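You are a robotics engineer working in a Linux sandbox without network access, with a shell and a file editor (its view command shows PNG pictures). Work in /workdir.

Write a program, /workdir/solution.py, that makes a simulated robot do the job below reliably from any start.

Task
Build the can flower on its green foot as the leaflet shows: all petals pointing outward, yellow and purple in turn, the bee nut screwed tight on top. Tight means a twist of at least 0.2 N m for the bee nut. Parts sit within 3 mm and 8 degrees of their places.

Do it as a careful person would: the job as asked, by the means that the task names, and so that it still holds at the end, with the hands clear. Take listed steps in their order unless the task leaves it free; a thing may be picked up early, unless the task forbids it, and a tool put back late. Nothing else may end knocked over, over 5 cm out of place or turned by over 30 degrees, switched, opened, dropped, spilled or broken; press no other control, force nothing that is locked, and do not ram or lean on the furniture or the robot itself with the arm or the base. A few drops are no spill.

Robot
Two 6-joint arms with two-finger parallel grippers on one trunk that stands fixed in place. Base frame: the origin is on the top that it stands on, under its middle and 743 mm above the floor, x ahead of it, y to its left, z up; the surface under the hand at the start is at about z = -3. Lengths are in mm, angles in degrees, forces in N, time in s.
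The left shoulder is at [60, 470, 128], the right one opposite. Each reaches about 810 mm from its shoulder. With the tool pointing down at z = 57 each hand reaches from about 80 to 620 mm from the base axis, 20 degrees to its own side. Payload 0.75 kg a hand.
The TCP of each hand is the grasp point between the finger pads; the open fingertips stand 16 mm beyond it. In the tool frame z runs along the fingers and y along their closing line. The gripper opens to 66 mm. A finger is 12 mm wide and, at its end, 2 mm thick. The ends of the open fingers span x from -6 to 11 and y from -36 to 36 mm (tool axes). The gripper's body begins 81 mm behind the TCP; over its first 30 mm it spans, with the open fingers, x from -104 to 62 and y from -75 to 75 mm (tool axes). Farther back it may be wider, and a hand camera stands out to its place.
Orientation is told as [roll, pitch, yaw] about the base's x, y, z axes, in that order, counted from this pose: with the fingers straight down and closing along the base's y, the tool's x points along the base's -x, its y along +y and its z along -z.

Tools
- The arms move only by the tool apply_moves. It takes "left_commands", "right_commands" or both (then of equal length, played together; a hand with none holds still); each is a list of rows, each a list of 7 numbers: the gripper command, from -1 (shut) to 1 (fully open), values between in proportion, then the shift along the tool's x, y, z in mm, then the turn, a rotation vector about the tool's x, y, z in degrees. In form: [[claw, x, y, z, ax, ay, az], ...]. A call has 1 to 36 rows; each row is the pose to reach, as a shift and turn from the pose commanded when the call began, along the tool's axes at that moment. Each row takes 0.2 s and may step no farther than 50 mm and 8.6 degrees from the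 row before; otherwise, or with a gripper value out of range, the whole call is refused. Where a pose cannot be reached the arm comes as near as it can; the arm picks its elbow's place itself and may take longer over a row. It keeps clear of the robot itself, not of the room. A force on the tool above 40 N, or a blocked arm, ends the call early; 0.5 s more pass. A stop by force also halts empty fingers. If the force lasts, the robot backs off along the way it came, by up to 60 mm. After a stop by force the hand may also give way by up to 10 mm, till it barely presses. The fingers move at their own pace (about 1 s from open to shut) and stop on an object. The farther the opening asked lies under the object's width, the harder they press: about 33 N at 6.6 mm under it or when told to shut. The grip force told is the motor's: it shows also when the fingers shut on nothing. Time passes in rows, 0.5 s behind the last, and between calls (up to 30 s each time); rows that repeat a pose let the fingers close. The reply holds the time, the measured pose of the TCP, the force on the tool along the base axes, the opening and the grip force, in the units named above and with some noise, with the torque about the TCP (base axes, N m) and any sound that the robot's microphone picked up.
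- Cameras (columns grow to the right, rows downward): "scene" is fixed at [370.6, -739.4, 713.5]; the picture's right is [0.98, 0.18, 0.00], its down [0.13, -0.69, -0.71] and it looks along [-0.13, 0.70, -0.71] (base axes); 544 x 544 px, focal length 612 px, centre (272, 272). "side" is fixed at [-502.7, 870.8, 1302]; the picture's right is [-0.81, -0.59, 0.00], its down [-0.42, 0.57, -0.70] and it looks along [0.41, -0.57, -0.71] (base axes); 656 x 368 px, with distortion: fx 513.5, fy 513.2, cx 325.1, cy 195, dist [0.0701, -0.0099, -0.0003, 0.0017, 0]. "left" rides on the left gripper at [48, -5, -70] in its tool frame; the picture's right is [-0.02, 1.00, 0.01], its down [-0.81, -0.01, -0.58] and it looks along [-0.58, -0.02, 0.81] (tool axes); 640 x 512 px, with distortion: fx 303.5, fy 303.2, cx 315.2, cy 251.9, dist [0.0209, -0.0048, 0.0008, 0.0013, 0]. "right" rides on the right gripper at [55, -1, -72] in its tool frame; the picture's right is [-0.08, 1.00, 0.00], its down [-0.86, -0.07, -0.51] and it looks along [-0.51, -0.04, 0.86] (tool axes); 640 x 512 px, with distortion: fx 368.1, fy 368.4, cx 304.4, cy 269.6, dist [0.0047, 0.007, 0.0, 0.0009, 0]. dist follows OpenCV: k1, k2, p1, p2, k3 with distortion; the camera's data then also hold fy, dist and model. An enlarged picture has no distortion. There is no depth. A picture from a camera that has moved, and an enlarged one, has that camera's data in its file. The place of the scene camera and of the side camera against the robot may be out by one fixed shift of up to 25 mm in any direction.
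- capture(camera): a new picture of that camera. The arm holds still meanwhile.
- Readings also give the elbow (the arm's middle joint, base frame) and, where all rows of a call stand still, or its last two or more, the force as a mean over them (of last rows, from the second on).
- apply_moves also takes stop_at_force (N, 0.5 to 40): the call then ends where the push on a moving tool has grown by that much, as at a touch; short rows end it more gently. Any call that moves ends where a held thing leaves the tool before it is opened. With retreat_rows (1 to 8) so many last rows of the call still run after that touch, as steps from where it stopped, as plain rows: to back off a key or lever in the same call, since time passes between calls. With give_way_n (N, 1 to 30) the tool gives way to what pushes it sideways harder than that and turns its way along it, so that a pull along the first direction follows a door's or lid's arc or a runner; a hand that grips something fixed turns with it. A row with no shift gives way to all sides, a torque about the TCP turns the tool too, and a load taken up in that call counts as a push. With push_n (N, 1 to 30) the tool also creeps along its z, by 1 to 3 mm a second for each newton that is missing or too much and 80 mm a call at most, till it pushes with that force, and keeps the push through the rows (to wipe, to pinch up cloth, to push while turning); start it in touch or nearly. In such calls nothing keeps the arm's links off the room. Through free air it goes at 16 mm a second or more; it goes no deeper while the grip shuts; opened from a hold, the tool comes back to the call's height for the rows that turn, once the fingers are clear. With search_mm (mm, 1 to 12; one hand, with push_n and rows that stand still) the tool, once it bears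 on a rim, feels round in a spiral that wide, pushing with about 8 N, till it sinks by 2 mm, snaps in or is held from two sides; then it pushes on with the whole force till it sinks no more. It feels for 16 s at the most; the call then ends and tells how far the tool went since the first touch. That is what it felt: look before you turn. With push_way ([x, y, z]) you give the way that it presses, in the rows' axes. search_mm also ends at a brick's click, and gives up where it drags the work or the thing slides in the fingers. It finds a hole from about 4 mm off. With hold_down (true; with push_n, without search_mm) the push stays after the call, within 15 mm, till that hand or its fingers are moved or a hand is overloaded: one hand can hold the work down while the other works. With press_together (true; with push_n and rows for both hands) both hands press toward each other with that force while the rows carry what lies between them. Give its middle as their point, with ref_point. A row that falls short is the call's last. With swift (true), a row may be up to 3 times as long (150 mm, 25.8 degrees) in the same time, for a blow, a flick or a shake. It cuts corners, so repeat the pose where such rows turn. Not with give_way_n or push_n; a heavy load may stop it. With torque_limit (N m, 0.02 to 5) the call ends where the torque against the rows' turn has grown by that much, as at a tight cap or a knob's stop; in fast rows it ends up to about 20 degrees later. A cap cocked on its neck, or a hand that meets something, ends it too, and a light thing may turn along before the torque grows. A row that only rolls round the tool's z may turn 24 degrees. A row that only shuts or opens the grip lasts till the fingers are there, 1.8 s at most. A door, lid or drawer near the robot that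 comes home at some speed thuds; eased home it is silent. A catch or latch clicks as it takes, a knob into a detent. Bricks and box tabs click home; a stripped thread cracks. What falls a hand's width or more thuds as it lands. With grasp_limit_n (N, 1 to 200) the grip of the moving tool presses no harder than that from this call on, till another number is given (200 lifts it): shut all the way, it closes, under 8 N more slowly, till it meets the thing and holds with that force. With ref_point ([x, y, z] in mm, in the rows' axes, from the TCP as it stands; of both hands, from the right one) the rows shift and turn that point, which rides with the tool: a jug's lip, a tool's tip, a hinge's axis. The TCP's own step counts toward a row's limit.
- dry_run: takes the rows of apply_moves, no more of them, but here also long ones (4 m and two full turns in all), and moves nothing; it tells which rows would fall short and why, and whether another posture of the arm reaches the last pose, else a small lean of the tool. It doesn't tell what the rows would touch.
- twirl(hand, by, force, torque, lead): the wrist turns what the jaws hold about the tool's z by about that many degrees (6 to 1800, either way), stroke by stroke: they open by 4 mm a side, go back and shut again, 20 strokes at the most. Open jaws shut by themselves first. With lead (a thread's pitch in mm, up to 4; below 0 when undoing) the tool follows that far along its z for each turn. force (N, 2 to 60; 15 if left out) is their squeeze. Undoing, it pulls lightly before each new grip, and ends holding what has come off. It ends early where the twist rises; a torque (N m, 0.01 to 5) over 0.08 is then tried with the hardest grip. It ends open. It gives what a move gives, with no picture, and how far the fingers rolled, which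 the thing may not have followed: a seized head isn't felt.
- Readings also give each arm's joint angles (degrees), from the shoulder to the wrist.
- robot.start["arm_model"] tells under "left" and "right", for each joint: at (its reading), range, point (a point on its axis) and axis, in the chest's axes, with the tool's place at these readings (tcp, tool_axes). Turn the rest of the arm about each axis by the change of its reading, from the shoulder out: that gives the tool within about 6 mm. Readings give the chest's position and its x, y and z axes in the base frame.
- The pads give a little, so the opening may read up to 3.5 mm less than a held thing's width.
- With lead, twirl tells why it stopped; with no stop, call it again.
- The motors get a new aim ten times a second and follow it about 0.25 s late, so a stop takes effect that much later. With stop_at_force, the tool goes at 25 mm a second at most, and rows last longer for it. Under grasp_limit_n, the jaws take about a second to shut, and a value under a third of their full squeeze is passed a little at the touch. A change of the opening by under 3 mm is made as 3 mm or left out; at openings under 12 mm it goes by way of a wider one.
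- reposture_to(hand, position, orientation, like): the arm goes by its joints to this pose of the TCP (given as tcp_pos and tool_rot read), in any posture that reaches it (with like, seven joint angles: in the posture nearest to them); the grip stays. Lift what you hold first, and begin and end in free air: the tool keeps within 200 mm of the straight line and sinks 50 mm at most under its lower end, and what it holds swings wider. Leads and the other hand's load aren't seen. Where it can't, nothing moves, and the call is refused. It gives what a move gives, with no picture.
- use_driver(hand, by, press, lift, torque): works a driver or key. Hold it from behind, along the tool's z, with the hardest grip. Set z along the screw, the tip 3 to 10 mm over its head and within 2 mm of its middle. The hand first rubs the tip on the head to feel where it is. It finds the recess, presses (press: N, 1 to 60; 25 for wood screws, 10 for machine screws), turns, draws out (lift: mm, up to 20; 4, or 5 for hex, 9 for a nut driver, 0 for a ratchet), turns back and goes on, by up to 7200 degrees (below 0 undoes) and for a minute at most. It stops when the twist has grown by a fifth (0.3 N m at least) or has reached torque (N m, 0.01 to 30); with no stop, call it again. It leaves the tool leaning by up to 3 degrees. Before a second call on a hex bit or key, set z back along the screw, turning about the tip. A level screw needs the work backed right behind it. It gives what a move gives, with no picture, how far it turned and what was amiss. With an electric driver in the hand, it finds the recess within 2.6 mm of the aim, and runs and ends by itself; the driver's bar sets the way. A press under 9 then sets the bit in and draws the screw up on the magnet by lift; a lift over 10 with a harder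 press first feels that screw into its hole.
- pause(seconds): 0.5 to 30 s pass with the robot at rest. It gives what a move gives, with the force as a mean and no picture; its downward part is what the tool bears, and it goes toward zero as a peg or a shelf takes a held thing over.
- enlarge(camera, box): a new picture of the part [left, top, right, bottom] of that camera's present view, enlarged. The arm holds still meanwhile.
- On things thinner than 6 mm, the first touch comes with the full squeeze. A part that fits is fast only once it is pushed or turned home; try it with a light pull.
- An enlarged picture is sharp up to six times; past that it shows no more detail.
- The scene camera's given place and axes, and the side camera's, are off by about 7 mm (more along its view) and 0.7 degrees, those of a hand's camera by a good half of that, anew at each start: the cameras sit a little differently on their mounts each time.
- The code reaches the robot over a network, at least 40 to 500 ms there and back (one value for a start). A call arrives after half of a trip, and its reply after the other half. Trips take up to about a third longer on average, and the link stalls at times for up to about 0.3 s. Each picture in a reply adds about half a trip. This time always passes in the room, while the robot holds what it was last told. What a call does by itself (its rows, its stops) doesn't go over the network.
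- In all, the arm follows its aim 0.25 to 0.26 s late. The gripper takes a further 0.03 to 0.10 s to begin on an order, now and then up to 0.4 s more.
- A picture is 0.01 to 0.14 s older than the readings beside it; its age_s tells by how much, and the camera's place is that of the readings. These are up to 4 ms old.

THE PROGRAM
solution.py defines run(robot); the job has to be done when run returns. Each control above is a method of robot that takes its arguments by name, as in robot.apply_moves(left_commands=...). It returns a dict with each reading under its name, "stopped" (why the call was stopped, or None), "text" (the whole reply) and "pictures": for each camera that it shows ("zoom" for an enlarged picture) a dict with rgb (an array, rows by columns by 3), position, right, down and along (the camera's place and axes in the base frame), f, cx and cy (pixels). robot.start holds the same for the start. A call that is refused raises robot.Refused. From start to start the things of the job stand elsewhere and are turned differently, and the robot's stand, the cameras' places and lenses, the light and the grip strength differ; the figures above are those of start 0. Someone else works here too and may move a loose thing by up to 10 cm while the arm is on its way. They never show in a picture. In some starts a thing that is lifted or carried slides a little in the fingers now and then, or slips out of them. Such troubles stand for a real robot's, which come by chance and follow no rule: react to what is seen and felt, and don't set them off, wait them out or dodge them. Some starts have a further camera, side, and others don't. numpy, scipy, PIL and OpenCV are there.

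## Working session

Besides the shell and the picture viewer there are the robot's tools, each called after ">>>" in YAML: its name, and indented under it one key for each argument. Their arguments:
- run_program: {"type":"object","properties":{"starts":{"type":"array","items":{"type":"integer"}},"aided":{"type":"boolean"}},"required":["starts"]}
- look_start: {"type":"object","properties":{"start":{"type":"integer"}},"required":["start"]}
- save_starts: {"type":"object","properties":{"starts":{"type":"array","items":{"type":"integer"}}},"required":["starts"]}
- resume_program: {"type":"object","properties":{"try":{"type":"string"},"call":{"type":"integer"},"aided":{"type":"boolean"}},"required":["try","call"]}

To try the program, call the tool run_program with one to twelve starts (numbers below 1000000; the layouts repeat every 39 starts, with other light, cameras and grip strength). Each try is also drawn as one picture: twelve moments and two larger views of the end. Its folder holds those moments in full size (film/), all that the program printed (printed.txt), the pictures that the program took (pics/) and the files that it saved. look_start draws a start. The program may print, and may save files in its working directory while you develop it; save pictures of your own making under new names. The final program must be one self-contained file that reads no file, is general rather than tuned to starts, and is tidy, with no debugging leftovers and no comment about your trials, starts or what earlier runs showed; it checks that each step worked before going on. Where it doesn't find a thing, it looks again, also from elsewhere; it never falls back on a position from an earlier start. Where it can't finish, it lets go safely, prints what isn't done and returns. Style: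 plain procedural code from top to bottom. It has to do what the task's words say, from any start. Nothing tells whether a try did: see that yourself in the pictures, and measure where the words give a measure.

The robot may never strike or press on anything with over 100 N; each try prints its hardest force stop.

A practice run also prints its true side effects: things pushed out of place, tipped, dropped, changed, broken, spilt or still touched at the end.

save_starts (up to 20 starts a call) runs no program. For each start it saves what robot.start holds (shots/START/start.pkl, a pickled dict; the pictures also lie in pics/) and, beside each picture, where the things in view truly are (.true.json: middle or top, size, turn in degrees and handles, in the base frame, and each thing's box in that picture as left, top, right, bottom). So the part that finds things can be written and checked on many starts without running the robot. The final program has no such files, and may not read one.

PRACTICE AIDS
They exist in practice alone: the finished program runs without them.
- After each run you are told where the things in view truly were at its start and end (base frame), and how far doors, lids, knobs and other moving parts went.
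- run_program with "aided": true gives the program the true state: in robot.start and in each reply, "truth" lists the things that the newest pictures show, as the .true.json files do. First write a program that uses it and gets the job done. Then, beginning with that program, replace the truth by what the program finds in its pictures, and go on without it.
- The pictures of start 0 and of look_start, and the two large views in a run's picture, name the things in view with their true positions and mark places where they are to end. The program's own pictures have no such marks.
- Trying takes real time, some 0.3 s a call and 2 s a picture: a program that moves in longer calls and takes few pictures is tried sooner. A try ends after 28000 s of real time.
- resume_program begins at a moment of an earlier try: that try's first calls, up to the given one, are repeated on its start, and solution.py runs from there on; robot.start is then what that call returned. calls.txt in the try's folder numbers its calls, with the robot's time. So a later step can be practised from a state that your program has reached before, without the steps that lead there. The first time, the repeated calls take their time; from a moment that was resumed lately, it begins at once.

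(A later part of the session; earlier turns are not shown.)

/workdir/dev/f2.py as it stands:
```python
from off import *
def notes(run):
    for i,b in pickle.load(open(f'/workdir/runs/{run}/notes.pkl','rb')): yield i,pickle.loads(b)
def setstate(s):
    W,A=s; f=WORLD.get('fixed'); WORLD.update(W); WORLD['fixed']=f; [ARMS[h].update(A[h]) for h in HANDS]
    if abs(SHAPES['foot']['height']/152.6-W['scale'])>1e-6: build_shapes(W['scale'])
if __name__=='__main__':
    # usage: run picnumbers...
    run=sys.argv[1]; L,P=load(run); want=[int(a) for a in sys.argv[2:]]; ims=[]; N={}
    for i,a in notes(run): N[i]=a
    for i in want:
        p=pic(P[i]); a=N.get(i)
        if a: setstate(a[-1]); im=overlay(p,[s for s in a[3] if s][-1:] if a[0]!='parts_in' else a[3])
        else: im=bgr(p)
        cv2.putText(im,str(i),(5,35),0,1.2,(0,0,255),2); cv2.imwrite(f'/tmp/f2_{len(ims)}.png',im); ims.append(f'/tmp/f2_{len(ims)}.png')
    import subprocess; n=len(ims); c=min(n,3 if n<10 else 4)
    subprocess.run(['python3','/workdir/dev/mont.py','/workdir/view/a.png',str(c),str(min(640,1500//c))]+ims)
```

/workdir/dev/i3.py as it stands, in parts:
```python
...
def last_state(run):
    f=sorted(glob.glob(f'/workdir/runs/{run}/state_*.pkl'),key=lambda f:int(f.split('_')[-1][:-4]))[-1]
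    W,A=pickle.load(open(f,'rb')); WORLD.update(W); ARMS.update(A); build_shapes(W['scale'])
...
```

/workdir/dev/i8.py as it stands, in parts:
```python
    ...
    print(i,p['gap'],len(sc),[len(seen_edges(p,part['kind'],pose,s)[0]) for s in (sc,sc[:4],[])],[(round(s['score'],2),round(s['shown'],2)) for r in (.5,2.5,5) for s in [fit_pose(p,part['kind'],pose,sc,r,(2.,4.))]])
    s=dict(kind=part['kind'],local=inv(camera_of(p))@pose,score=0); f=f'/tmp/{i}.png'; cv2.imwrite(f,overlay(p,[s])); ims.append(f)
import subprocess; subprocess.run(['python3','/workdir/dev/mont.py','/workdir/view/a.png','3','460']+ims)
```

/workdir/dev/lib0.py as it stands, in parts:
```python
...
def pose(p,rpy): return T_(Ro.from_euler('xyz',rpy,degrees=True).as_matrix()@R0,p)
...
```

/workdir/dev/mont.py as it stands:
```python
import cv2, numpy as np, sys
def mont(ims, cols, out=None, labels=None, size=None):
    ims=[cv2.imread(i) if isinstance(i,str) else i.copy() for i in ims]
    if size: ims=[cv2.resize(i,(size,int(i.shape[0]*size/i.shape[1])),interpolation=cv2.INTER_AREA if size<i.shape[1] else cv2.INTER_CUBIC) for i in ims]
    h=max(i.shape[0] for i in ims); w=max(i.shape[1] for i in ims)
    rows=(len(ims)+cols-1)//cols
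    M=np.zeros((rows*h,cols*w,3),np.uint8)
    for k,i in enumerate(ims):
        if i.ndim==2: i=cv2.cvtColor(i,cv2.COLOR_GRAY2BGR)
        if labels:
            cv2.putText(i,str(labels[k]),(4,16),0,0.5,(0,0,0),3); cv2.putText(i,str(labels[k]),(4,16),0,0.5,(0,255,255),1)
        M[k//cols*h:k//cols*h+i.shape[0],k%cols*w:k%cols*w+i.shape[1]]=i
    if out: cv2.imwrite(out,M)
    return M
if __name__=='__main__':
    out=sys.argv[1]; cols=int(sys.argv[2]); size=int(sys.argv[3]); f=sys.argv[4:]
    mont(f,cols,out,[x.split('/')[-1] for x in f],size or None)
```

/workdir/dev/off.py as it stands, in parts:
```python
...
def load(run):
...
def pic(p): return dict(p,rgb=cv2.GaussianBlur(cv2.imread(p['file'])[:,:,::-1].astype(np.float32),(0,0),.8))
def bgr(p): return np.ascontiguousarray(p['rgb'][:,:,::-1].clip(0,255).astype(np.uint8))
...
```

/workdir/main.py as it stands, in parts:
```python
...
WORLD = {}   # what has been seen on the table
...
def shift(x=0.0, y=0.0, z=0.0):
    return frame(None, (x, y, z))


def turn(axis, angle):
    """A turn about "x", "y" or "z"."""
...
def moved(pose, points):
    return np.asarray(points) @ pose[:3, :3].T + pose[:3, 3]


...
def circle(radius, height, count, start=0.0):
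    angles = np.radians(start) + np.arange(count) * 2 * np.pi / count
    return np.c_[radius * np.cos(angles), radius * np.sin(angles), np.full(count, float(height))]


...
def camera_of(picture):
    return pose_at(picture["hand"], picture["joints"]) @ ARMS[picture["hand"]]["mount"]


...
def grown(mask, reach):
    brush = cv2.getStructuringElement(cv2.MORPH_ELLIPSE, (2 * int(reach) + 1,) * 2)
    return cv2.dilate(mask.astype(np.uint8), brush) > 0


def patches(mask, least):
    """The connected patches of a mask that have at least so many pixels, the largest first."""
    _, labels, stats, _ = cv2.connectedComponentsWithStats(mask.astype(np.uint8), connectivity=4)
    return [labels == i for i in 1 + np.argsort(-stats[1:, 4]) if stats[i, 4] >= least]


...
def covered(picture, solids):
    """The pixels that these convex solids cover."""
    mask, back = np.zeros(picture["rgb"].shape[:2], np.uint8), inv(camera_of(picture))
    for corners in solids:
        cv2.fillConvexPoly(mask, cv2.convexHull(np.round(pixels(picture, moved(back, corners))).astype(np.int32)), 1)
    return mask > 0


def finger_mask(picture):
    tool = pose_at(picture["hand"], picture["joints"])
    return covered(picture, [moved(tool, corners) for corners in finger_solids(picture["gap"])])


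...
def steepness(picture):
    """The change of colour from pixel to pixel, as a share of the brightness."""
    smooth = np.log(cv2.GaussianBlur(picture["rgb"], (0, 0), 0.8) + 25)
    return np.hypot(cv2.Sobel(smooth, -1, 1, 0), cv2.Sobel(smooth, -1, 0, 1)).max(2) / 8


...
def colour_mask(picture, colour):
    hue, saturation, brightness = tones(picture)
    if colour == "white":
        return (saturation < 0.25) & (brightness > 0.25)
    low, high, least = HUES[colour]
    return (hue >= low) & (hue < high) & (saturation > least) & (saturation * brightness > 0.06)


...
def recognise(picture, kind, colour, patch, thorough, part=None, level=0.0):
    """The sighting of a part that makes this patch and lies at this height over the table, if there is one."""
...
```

View /workdir/view/a.png

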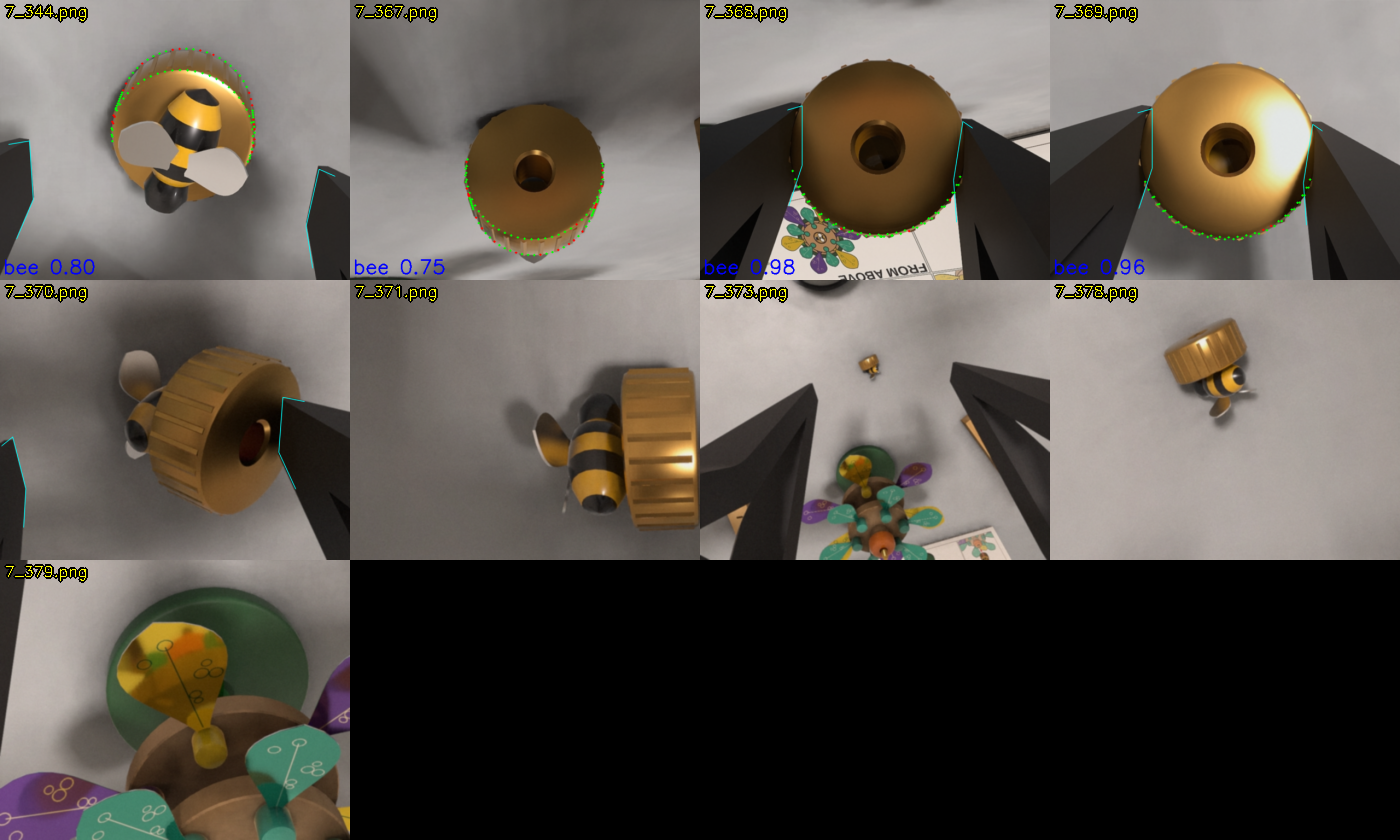

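```bash
cd /workdir && cat src/50_fitting.py; sed -n 1,150p src/60_survey.py
```

```text
# ---------------------------------------------------------------- finding a part's pose in a picture

GOOD_FIT = 0.55


def facing_edges(shape, eye):
    """Which edge samples show from this place in the part's frame, unless something is in front."""
    edges = shape["edges"]
    first, second = (np.einsum("ij,ij->i", eye - edges[:, :3], edges[:, i:i + 3]) > 0 for i in (6, 9))
    return np.flatnonzero(np.where(edges[:, 12] < 0, first & second, (first != second) | (first & (edges[:, 12] > 0))))


def behind(points, eye, planes, margin=0.0):
    """Which points a convex solid hides from the eye."""
    slope = (eye - points) @ planes[:, :3].T
    crossing = (margin - points @ planes[:, :3].T - planes[:, 3]) / np.where(slope == 0, 1e-9, slope)
    return np.where(slope < 0, crossing, 0).max(1, initial=0) < np.where(slope >= 0, crossing, 1).min(1, initial=1)


def hand_screens(hand, gap, part=None):
    """What the hand and its load put in the camera's way, as (pose, planes) in the tool frame."""
    screens, load = [(np.eye(4), planes_of(corners)) for corners in finger_solids(gap)], ARMS[hand]["load"]
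    if load and load is not part:
        screens += [(inv(load["grasp"]), planes) for planes in SHAPES[load["kind"]]["planes"]]
    return screens


def part_screens(place, part=None):
    return [(near["pose"], planes) for near in parts_that_are("loose", "built")
            if near is not part and norm((middle_of(near) - place)[:2]) < 100
            for planes in SHAPES[near["kind"]]["planes"]]


def screens_in(picture, place, part=None):
    tool = pose_at(picture["hand"], picture["joints"])
    return [(tool @ pose, planes) for pose, planes in hand_screens(picture["hand"], picture["gap"], part)] + \
        part_screens(place, part)


def unscreened(points, eye, screens, margin=0.3):
    free = np.ones(len(points), bool)
    for pose, planes in screens:
        back = inv(pose)
        free[free] = ~behind(moved(back, points[free]), moved(back, eye), planes, margin)
    return free


def middle_of(part):
    return moved(part["pose"], SHAPES[part["kind"]]["middle"])


def seen_edges(picture, kind, pose, screens):
    """The edge samples that the picture shows, and their share of those that face the camera."""
    shape, camera = SHAPES[kind], camera_of(picture)
    eye = moved(inv(pose), camera[:3, 3])
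    chosen = facing_edges(shape, eye)
    for piece, planes in enumerate(shape["planes"]):
        chosen = chosen[(shape["edges piece"][chosen] == piece) | ~behind(shape["edges"][chosen, :3], eye, planes, -0.05)]
    points = moved(pose, shape["edges"][chosen, :3])
    shown = inside(picture, pixels(picture, moved(inv(camera), points))) & unscreened(points, camera[:3, 3], screens)
    return shape["edges"][chosen[shown]], shown.sum() / max(len(shown), 1)


def drawn_edges(picture, local, edges):
    """The pixels of edge samples, and the edges' normals in the picture."""
    spots = pixels(picture, moved(local, edges[:, :3]))
    ways = unit(pixels(picture, moved(local, edges[:, :3] + 0.1 * edges[:, 3:6])) - spots)
    return spots, ways[:, ::-1] * [-1, 1]


def contrasts(picture, spots, normals, reach):
    """The strength of an edge of the right direction at each offset along the normals."""
    step = max(0.5, reach / 20)
    offsets = np.arange(-int(reach / step) - 2, int(reach / step) + 3) * step
    grid = spots[:, None] + normals[:, None] * offsets[:, None]
    left, middle, right = (cv2.remap(picture["rgb"], np.float32(grid + side * normals[:, None, ::-1] * [-1.5, 1.5]),
                                     None, cv2.INTER_LINEAR, borderMode=cv2.BORDER_REPLICATE) for side in (-1, 0, 1))
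    mean = (left + middle + right) / 3
    across = norm(mean[:, 2:] - mean[:, :-2], axis=2) / min(2 * step, 3)
    return offsets[1:-1], np.maximum(across - norm(left - right, axis=2)[:, 1:-1] / 3, 0)


def nearest_edges(picture, spots, normals, reach):
    """How far along each normal the picture's edge lies, and whether there is one."""
    offsets, strength = contrasts(picture, spots, normals, reach)
    before, at, after = strength[:, :-2], strength[:, 1:-1], strength[:, 2:]
    peaks = at * (at >= before) * (at > after) * (at > 1.5)
    best = np.arange(len(spots)), (np.sqrt(peaks) * np.exp(-1.2 * (offsets[1:-1] / reach) ** 2)).argmax(1)
    fine = 0.5 * (before - after)[best] / np.minimum((before - 2 * at + after)[best], -1e-6)
    return offsets[1:-1][best[1]] + np.clip(fine, -1, 1) * (offsets[1] - offsets[0]), peaks[best] > 0


def edge_slopes(picture, local, edges, normals):
    """How many pixels each edge moves for a shift or a turn in the part's own frame."""
    points = moved(local, edges[:, :3])
    pull = np.c_[normals, -(normals * points[:, :2]).sum(1) / points[:, 2]] * picture["focal"] / points[:, 2:]
    pull = pull @ local[:3, :3]
    return np.c_[pull, np.radians(np.cross(edges[:, :3], pull))]


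def slide_onto_edges(picture, local, edges, reach, depth):
    """Shifts a pose in the camera's frame to where most of its edges meet edges of the picture."""
    spots, normals = drawn_edges(picture, local, edges)
    ray = moved(local, edges[:, :3]).mean(0)
    per_mm = picture["focal"] / ray[2]
    steps = np.linspace(-reach, reach, 2 * int(min(reach * per_mm / 1.5, 12)) + 3)
    shifts = np.array(list(itertools.product(steps, steps, np.linspace(-depth, depth, 5))))
    shifts = shifts * [1, 1, 0] + shifts[:, 2:] * unit(ray)
    travels = shifts @ local[:3, :3] @ edge_slopes(picture, local, edges, normals)[:, :3].T
    offsets, strength = contrasts(picture, spots, normals, np.abs(travels).max())
    strength = cv2.GaussianBlur(strength / (strength + 8), (3, 1), 0.6)
    cells = np.round((travels - offsets[0]) / (offsets[1] - offsets[0])).astype(int)
    return shift(*shifts[strength[np.arange(len(edges)), cells].sum(1).argmax()]) @ local


def fit_pose(picture, kind, pose, screens=(), reach=2.0, slack=(8.0, 8.0)):
    """Fits a part's edges to the picture. Slack tells how many mm and degrees the given pose may be off."""
    camera = camera_of(picture)
    prior = local = inv(camera) @ pose
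    stiffness = np.diag(np.repeat(slack, 6 // len(slack)) ** -2.0)
    per_mm = picture["focal"] / max(moved(local, SHAPES[kind]["middle"])[2], 40)
    widest = max(3.0, per_mm * min(reach, SHAPES[kind]["radius"] / 20))
    for turn_number, window in enumerate([*np.geomspace(widest, 2.5, 7), 2.5, 2.5]):
        if turn_number % 4 == 0:
            edges, shown = seen_edges(picture, kind, camera @ local, screens)
            if len(edges) < 20:
                return dict(kind=kind, pose=pose, score=0.0, shown=0.0)
        if turn_number == 0:
            local = slide_onto_edges(picture, local, edges[::1 + len(edges) // 160], reach, slack[0] / 2)
        spots, normals = drawn_edges(picture, local, edges)
        gaps, found = nearest_edges(picture, spots, normals, window)
        slopes, step = edge_slopes(picture, local, edges, normals), np.zeros(6)
        for width in window / np.array([1, 2, 3.5]):
            weights = found / (1 + ((gaps - slopes @ step) / width) ** 2) ** 2 * 1200 / len(edges) / window ** 2
            knowledge = slopes.T @ (slopes * weights[:, None])
            step = np.linalg.solve(knowledge + stiffness, slopes.T @ (weights * gaps) + stiffness @ six_of(inv(local) @ prior))
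        local = local @ nudge(step)
    score = np.mean(found & (np.abs(gaps - slopes @ step) < max(0.8, 0.1 * per_mm)))
    return dict(kind=kind, pose=camera @ local, local=local, score=score, shown=shown, hand=picture["hand"],
                joints=picture["joints"], scale=WORLD["scale"], doubt=inv(knowledge + stiffness))


def paint_share(picture, sighting, colour, screens):
    """The share of a part's painted surface that shows this colour, glare left out."""
    shape, local = SHAPES[sighting["kind"]], sighting["local"]
    skin, eye = shape["skin"][shape["painted"]], inv(local)[:3, 3]
    skin = skin[np.einsum("ij,ij->i", unit(eye - skin[:, :3]), skin[:, 3:]) > 0.3]
    spots = pixels(picture, moved(local, skin[:, :3]))
    spots = spots[inside(picture, spots) & unscreened(moved(sighting["pose"], skin[:, :3]), camera_of(picture)[:3, 3], screens)]
    right = values_at(colour_mask(picture, colour), spots)
    glare = ~right & (values_at(picture["rgb"], spots).max(1, initial=0) > 205) & (values_at(tones(picture)[1], spots) < 0.3)
    return right.sum() / (3 + np.sum(~glare))


def turned_rests(kind, rests):
    """The given poses, each turned about the vertical in fine steps."""
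    period, step = SHAPES[kind]["period"], min(20.0, 300 / SHAPES[kind]["radius"])
    return [turn("z", angle) @ rest for rest in rests
            for angle in np.arange(0, max(period, 1) if abs(rest[2, 2]) > 0.9999 else 360, step)]


def likely_poses(picture, kind, patch, place, rests, count):
    """The best of the given ways to lie near a place, by coarse edges and by a patch of the part's colour."""
    shape, camera = SHAPES[kind], camera_of(picture)
    back = inv(camera)
    cell = max(0.5, shape["radius"] / 42)
    shrink = min(1.0, moved(back, place)[2] / picture["focal"] / cell)
    small = dict(focal=picture["focal"] * shrink, centre=(picture["centre"] + 0.5) * shrink - 0.5)
    corner = pixels(small, moved(back, place)) - 64
    small["centre"] = small["centre"] - corner
    rgb, paint = (cv2.warpAffine(cv2.resize(image, None, fx=shrink, fy=shrink, interpolation=cv2.INTER_AREA),
                                 np.c_[np.eye(2), -corner], (128, 128), borderMode=cv2.BORDER_REPLICATE)
                  for image in (picture["rgb"], np.float32(patch)))
    slope = (cv2.Sobel(rgb, -1, 1, 0) + 1j * cv2.Sobel(rgb, -1, 0, 1)) / 8
    grain = (slope ** 2).sum(2) / ((np.abs(slope) ** 2).sum(2) + 60)
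    waves = np.fft.fftfreq(128) ** 2
    grain, paint = np.fft.fft2(grain) * np.exp(-16 * (waves + waves[:, None])), np.fft.fft2(paint)
    skin, ranked = shape["skin"][shape["painted"]], []
    for rest in rests:
        local = back @ shift(*(place - moved(rest, shape["middle"]))[:2], WORLD["table"]) @ rest
        eye = inv(local)[:3, 3]
        spots, normals = drawn_edges(small, local, shape["edges"][facing_edges(shape, eye)])
        facing = np.maximum(np.einsum("ij,ij->i", unit(eye - skin[:, :3]), skin[:, 3:]), 0)
        match = 0
        for seen, where, weights in ((grain, spots, (normals @ [1, 1j]) ** 2 / len(spots)),
                                     (paint, pixels(small, moved(local, skin[:, :3])), 0.3 * facing / facing.sum())):
            pattern = np.zeros((128, 128), np.complex64)
            np.add.at(pattern, tuple(np.round(where[:, ::-1]).astype(int).T % 128), weights)
            match = match + seen * np.fft.fft2(pattern).conj()
        match = np.fft.ifft2(match).real
        way = wrap(np.array(np.unravel_index(match.argmax(), match.shape))[::-1], 128)
        middle = moved(camera @ local, shape["middle"])
        target = on_level(picture, pixels(picture, moved(back, middle)) + way / shrink, middle[2] - WORLD["table"])[0]
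        ranked.append((match.max(), shift(*target - middle) @ camera @ local))
    chosen = []
    for _, pose in sorted(ranked, key=lambda entry: -entry[0]):
        if len(chosen) < count and all(np.trace(pose[:3, :3].T @ taken[:3, :3]) < 2.94 for taken in chosen):
            chosen.append(pose)
    return chosen


def best_fit(picture, kind, colour, poses, part=None, **options):
    """The best fit from these poses, if it is good and the part has the colour that may be asked for."""
    screens, best = screens_in(picture, poses[0][:3, 3], part), None
    for pose in poses:
        sighting = fit_pose(picture, kind, pose, screens, **options)
        if 0.33 < sighting["score"]:
            again = fit_pose(picture, kind, sighting["pose"], screens, **dict(options, reach=1.2))
            sighting = again if again["score"] > sighting["score"] - 0.03 else sighting
        better = sighting["score"] > (best["score"] if best else GOOD_FIT)
        if better and (not colour or paint_share(picture, sighting, colour, screens) > 0.35):
            best = dict(sighting, colour=colour)
            if best["score"] > 0.85:
                break
    return best


def ways_to_lie(kind, thorough):
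    """The poses in which a part is looked for: the common ones, or the rare ones and any slant."""
    rests = SHAPES[kind]["rests"]
    if not thorough:
        return turned_rests(kind, rests.values() if "petal" in kind else [rests["upright"]])
    slants = [turn("y", pitch) @ turn("x", roll) for pitch in (-40, -12, 15) for roll in range(15, 360, 30)]
    if "petal" not in kind:
        slants = [*list(rests.values())[1:], turn("x", 20)]
    return turned_rests(kind, [shift(z=-moved(pose, SHAPES[kind]["hull"])[:, 2].min()) @ pose for pose in slants])


# ---------------------------------------------------------------- looking over the table, and calibrating

SURVEY = np.array([[75, -40, 130, -5, 35, -160], [65, 10, 65, -30, 80, -150], [60, -15, 95, -25, 110, -85],
                   [45, 30, 35, 25, 105, 130], [30, -10, 105, 10, 40, 120], [-25, -40, 120, 35, 115, 45],
                   [20, -5, 90, -40, 95, -65], [15, -40, 120, -30, 65, -155]], float)
PATCH_AREAS = {"foot": (2500, 11000), "bead": (130, 650), "leaves": (200, 2300), "large disc": (2200, 7500),
               "small disc": (1600, 5500), "large petal": (35, 2600), "small petal": (35, 1800),
               "dome": (250, 1000), "bee": (50, 1000)}


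def same_part(a, b, reach):
    if (a["kind"], a["colour"]) != (b["kind"], b["colour"]) or norm(middle_of(a) - middle_of(b)) > reach:
        return False
    return norm(six_of(inv(a["pose"]) @ twisted_like(b["kind"], b["pose"], a["pose"]))[3:]) < 22


def twisted_like(kind, pose, model):
    """Of the poses that look the same as this one, the one that is turned most like the model."""
    relative, period = pose[:3, :3].T @ model[:3, :3], SHAPES[kind]["period"]
    twist = np.degrees(np.arctan2(relative[1, 0] - relative[0, 1], relative[0, 0] + relative[1, 1]))
    return pose @ turn("z", twist - wrap(twist, period) if period else twist)


def leeway(hand):
    """How far off, in mm, this hand's camera may still place a thing."""
    views = {sighting["joints"].round().tobytes() for sighting in WORLD["sightings"] if sighting["hand"] == hand}
    return (50, 40, 22, 12)[min(len(views), 3)]


def refind(picture, part):
    """Looks for a known part at or near its place."""
    kind, colour, rest = part["kind"], part["colour"], shift(z=-WORLD["table"]) @ part["pose"]
    twists = (0,) if not SHAPES[kind]["period"] else (0, -5, 5)
    poses = likely_poses(picture, kind, colour_mask(picture, colour), middle_of(part),
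                         [turn("z", twist) @ rest for twist in twists], 1)
    sighting = best_fit(picture, kind, colour, poses + [part["pose"]], part)
    return sighting if sighting and same_part(part, sighting, max(15, leeway(picture["hand"]))) else None


def recognise(picture, kind, colour, patch, thorough, part=None, level=0.0):
    """The sighting of a part that makes this patch and lies at this height over the table, if there is one."""
    place = on_level(picture, outline_of(patch), level + 10).mean(0)
    rests = shift(z=level) @ ways_to_lie(kind, thorough)
    poses = likely_poses(picture, kind, patch, place, rests, 8 if thorough else 4)
    doubt, least = leeway(picture["hand"]), 0.4 if WORLD["surveyed"] else 0.55
    sighting = best_fit(picture, kind, colour, poses, part, slack=(doubt * 0.7, 10.0))
    return sighting if sighting and sighting["shown"] > least and abs(lowest_point(sighting) - level - 5) < doubt else None


def lowest_point(part):
    return moved(part["pose"], SHAPES[part["kind"]]["hull"])[:, 2].min() - WORLD["table"]


def parts_in(picture, outline, thorough=False):
    """Sightings of the parts within an outline on the table."""
    region, place = covered(picture, [outline]), outline.mean(0)
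    per_mm = picture["focal"] / moved(inv(camera_of(picture)), place)[2]
    known = parts_that_are("loose", "built")
    found = [refind(picture, part) for part in known
             if part["state"] == "loose" and norm((middle_of(part) - place)[:2]) < spread(outline) + 10]
    found = [sighting for sighting in found if sighting]
    for kind, colour in wanted() if WORLD["surveyed"] else KIT:
        free = ~grown(parts_mask(picture, found + known * WORLD["surveyed"]), 5)
        if kind == "spacer":
            places = patches(region & free, 250 * per_mm ** 2)[:1] if not found else []
        else:
            least, most = np.array(PATCH_AREAS[kind]) * per_mm ** 2
            places = [patch for patch in patches(~grown(~grown(colour_mask(picture, colour), 3), 3) & free, least)
                      if patch.sum() < most and region[patch].mean() > 0.4][:2]
        for patch in places:
            sighting = recognise(picture, kind, colour, patch, False)
            sighting = sighting or thorough and recognise(picture, kind, colour, patch, True)
            if sighting and all(norm(middle_of(sighting) - middle_of(earlier)) > 8 for earlier in found):
                found.append(sighting)
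    return found


def wanted():
    """The kinds and colours of which parts are still missing."""
    have = [(part["kind"], part["colour"]) for part in WORLD["parts"] if part["state"] != "lost"]
    return [sort for sort, count in KIT.items() if have.count(sort) < count]


def sighted_pose(sighting, scale=None):
    local = sighting["local"]
    return camera_of(sighting) @ frame(local[:3, :3], local[:3, 3] * (scale or WORLD["scale"]) / sighting["scale"])


def group_sightings():
    """Makes a part of each group of sightings that agree."""
    WORLD["parts"] = []
    for sighting in sorted(WORLD["sightings"], key=lambda sighting: -sighting["score"]):
        sighting["pose"] = sighted_pose(sighting)
        near = [part for part in WORLD["parts"] if same_part(
            part, sighting, 8 + max(leeway(sighting["hand"]), leeway(part["sightings"][0]["hand"])))]
        if near:
            min(near, key=lambda part: norm(middle_of(part) - middle_of(sighting)))["sightings"].append(sighting)
        else:
            WORLD["parts"].append(new_part(sighting))


def new_part(sighting):
    return dict(kind=sighting["kind"], colour=sighting["colour"], pose=sighting["pose"], state="loose",
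                sightings=[sighting], failed=[], setbacks=0, removals=0, slot=None, effort=0.0, rise=0.0, twist=0.0, checked=0)


def resting_errors(kind, pose, table):
    """How far a part that stands upright is from standing level on the table, in units of what is usual."""
    rest = SHAPES[kind]["rests"]["on its tab" if kind == "small petal" else "upright"]
    if angle_between(pose[2, :3], rest[2, :3]) > 12:
        return np.zeros(3)
    usual = [1.0, 1.5, 0.5] if "petal" in kind else [0.1, 0.1, 0.2]
    return np.r_[np.degrees(pose[2, :2] - rest[2, :2]), pose[2, 3] - rest[2, 3] - table] / usual


def sighting_weights(sighting):
    local, radius = sighting["local"], SHAPES[sighting["kind"]]["radius"]
    ray = local[:3, 3] @ local[:3, :3] * (0.001 + 0.06 / radius)
    floor = np.diag([0.2, 0.2, 0.2, 0.2, 0.2, 0.15 if SHAPES[sighting["kind"]]["period"] else 1000]) ** 2
    floor[:3, :3] += np.outer(ray, ray)
    return np.linalg.cholesky(inv(sighting["doubt"] + floor)).T


def fingertip_shape():
    """The edges round the tips of the open fingers, in the tool frame."""
    edges = []
    for side in (-1, 1):
        rim = FINGERTIP + [0, side * FULL_GAP / 2, 0] + np.array(
            [[-7.5, 0.56 * side, -8], [-5.1, 0, 0], [5.1, 0, 0], [8.05, 0.56 * side, -8]])
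        edges += [edge_samples(np.linspace(a, b, 12)[2:-2], unit(b - a), UP, -UP, True) for a, b in zip(rim, rim[1:])]
    return dict(edges=np.vstack(edges), planes=[], middle=FINGERTIP, radius=35.0)


def sight_fingers(picture):
    """Finds how a camera sits on its hand from where it sees the open fingertips."""
    arm = ARMS[picture["hand"]]
    for depth in (-8, 0, 8):
        sighting = dict(pose=camera_of(picture) @ shift(z=depth) @ inv(arm["told_mount"]))
        for reach in (9, 1):
            sighting = fit_pose(picture, "fingertips", sighting["pose"], reach=reach, slack=(6.0, 0.01))
        if sighting["score"] > max(arm["finger_score"], 0.7):
            arm.update(finger_score=sighting["score"], sighted_mount=inv(sighting["local"]))


def apply_calibration(values):
    for hand, (offsets, slip) in zip(HANDS, values[:24].reshape(2, 2, 6)):
        ARMS[hand].update(offsets=offsets, mount=nudge(slip) @ ARMS[hand]["sighted_mount"])
    WORLD["table"] = values[24]
```

```bash
cd /workdir/dev && export OMP_NUM_THREADS=1 && cat off.py ed.py && cat > k1.py <<'EOF'
from f2 import *
import subprocess
def figure_share(picture, pose, show=None):
    scale = WORLD["scale"]
    figure, face, core, bore = (covered(picture, [moved(pose, scale * np.vstack([circle(r, 12, 24), circle(r, z, 24)]))]) for r, z in ((9.5, 22), (14, 12), (11, 12), (5, 12)))
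    region = figure & (core | ~face) & ~bore & ~finger_mask(picture)
    per_mm = picture['focal'] / moved(inv(camera_of(picture)), pose[:3,3])[2]
    st = steepness(picture) * per_mm
    if show: 
        im=bgr(picture).copy(); im[region&(st>0.35)]=(0,0,255); im[region&~(st>0.35),1]+=40; cv2.imwrite(show,im)
    return [round((st[region] > t).mean(),2) for t in (0.2,0.35,0.5)]+[round(st[region].mean(),2), round(per_mm,1)]
run='038_start7'; L,P=load(run); N=dict(notes(run)); ims=[]
W,A=pickle.load(open(sorted(glob.glob(f'/workdir/runs/{run}/state_*.pkl'))[0],'rb')); WORLD.update(W)
for i in (344,362,367,368,369,370,371,372,378):
    a=N[i]; setstate(a[-1]); p=pic(P[i]); bee=[q for q in WORLD['parts'] if q['kind']=='bee'][0]
    ss=[s for s in a[3] if s and s['kind']=='bee']
    if not ss:
        ss=[recognise(p,'bee','brass',pa,True,bee) for pa in patches(~grown(~grown(colour_mask(p,'brass'),3),3),200)[:1]]
    ss=[s for s in ss if s]
    if not ss: print(i,'none'); continue
    s=max(ss,key=lambda s:s['score']); pose=s['pose']; eye=moved(inv(pose),camera_of(p)[:3,3])
    if eye[2]<6: pose=pose@shift(z=12*WORLD['scale'])@turn('x',180)
    f=f'/tmp/{i}.png'; ims.append(f)
    print(i,round(s['score'],2),figure_share(p,pose,f))
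subprocess.run(['python3','/workdir/dev/mont.py','/workdir/view/a.png','4','350']+ims)
EOF
python3 k1.py
```

```text
import sys,pickle,glob,time; sys.path.insert(0,'/workdir')
import main as M
from main import *
from mont import mont
np.set_printoptions(precision=2,suppress=True,linewidth=200)
def load(run):
    L=pickle.load(open(f'/workdir/runs/{run}/log.pkl','rb')); k=run.split('start')[1]
    L0=L[0][2] if 'left' in L[0][2].get('pictures',{}) else pickle.load(open('/workdir/runs/017_start22/log.pkl','rb'))[0][2]
    class Rb: start=dict(L0)
    import json
    Rb.start['pictures']={h:dict(json.load(open(f'/workdir/runs/{run}/pics/000_{h}.json')),rgb=np.zeros((512,640,3))) for h in HANDS} if 'pictures' not in L0 else {h:dict(p,rgb=np.zeros((512,640,3))) for h,p in L0['pictures'].items()}
    set_up_arms(Rb); build_shapes(.965); WORLD.update(table=-4,parts=[],fixed=robot_cloud())
    fs=[f for f in sorted(glob.glob(f'/workdir/runs/{run}/pics/*.png'),key=lambda f:int(f.split('/')[-1].split('_')[0])) if '/000_' not in f]
    out=[]
    if 'left' not in L[0][2].get('pictures',{}) and L[0][2].get('pictures'): fs=fs[len(fs)-sum('npic' in e[2] for e in L):]
    for n,k,d,c in L:
        if 'left_tcp_pos' in d: last=d
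        if 'npic' in d and len(out)<len(fs):
            p=list(d['pictures'].values())[0]; h=k['camera']
            out.append(dict(size=np.array([640,512]),file=fs[len(out)],hand=h,joints=d['q'].get(h),gap=last.get(h+'_finger_gap'),focal=p['f'],centre=np.array([p['cx'],p['cy']])-.5,truth=d.get('truth'),t=last['t'],tag=p.get('tag'),box=k.get('box')))
    return L,out
def pic(p): return dict(p,rgb=cv2.GaussianBlur(cv2.imread(p['file'])[:,:,::-1].astype(np.float32),(0,0),.8))
def bgr(p): return np.ascontiguousarray(p['rgb'][:,:,::-1].clip(0,255).astype(np.uint8))
def overlay(p,S,im=None):
    im=bgr(p) if im is None else im
    for side in (-1,1):
        rim=FINGERTIP+[0,side*p['gap']/2,0]+np.array([[-7.5,.56*side,-8],[-5.1,0,0],[5.1,0,0],[8.05,.56*side,-8]])
        cv2.polylines(im,[np.round(16*pixels(p,moved(inv(ARMS[p['hand']]['mount']),rim))).astype(np.int32)],False,(255,255,0),1,cv2.LINE_AA,4)
    for i,s in enumerate(S):
        if 'local' not in s: continue
        E,_=seen_edges(p,s['kind'],camera_of(p)@s['local'],screens_in(p,np.full(3,9999.),ARMS[p['hand']]['load'] if ARMS[p['hand']]['load'] and ARMS[p['hand']]['load']['kind']==s['kind'] else None)); uv,n=drawn_edges(p,s['local'],E); d,f=nearest_edges(p,uv,n,2.5)
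        for u,o in zip(uv,f&(abs(d)<1)): cv2.circle(im,tuple(np.round(u*16).astype(int)),26,(0,255,0) if o else (0,0,255),-1,cv2.LINE_AA,4)
        cv2.putText(im,'%s %.2f'%(s['kind'],s['score']),(5,500-36*i),0,1.2,(255,0,0),2)
    return im
def sub(f,a,b):
    f='/workdir/src/'+f if '/' not in f else f
    s=open(f).read(); assert s.count(a)==1,(f,a,s.count(a)); open(f,'w').write(s.replace(a,b))
344 0.8 [np.float64(0.32), np.float64(0.23), np.float64(0.19), np.float64(0.34), np.float64(9.5)]
362 0.79 [np.float64(0.1), np.float64(0.04), np.float64(0.01), np.float64(0.08), np.float64(7.2)]
367 0.75 [np.float64(0.0), np.float64(0.0), np.float64(0.0), np.float64(0.05), np.float64(8.9)]
368 0.98 [np.float64(0.02), np.float64(0.0), np.float64(0.0), np.float64(0.08), np.float64(11.3)]
369 0.96 [np.float64(0.08), np.float64(0.0), np.float64(0.0), np.float64(0.1), np.float64(11.3)]
370 0.59 [np.float64(0.35), np.float64(0.17), np.float64(0.1), np.float64(0.26), np.float64(10.0)]
371 0.81 [np.float64(0.74), np.float64(0.67), np.float64(0.6), np.float64(0.63), np.float64(10.1)]
372 0.81 [np.float64(0.62), np.float64(0.41), np.float64(0.29), np.float64(0.48), np.float64(10.2)]
378 0.77 [np.float64(0.12), np.float64(0.03), np.float64(0.01), np.float64(0.08), np.float64(5.3)]
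```

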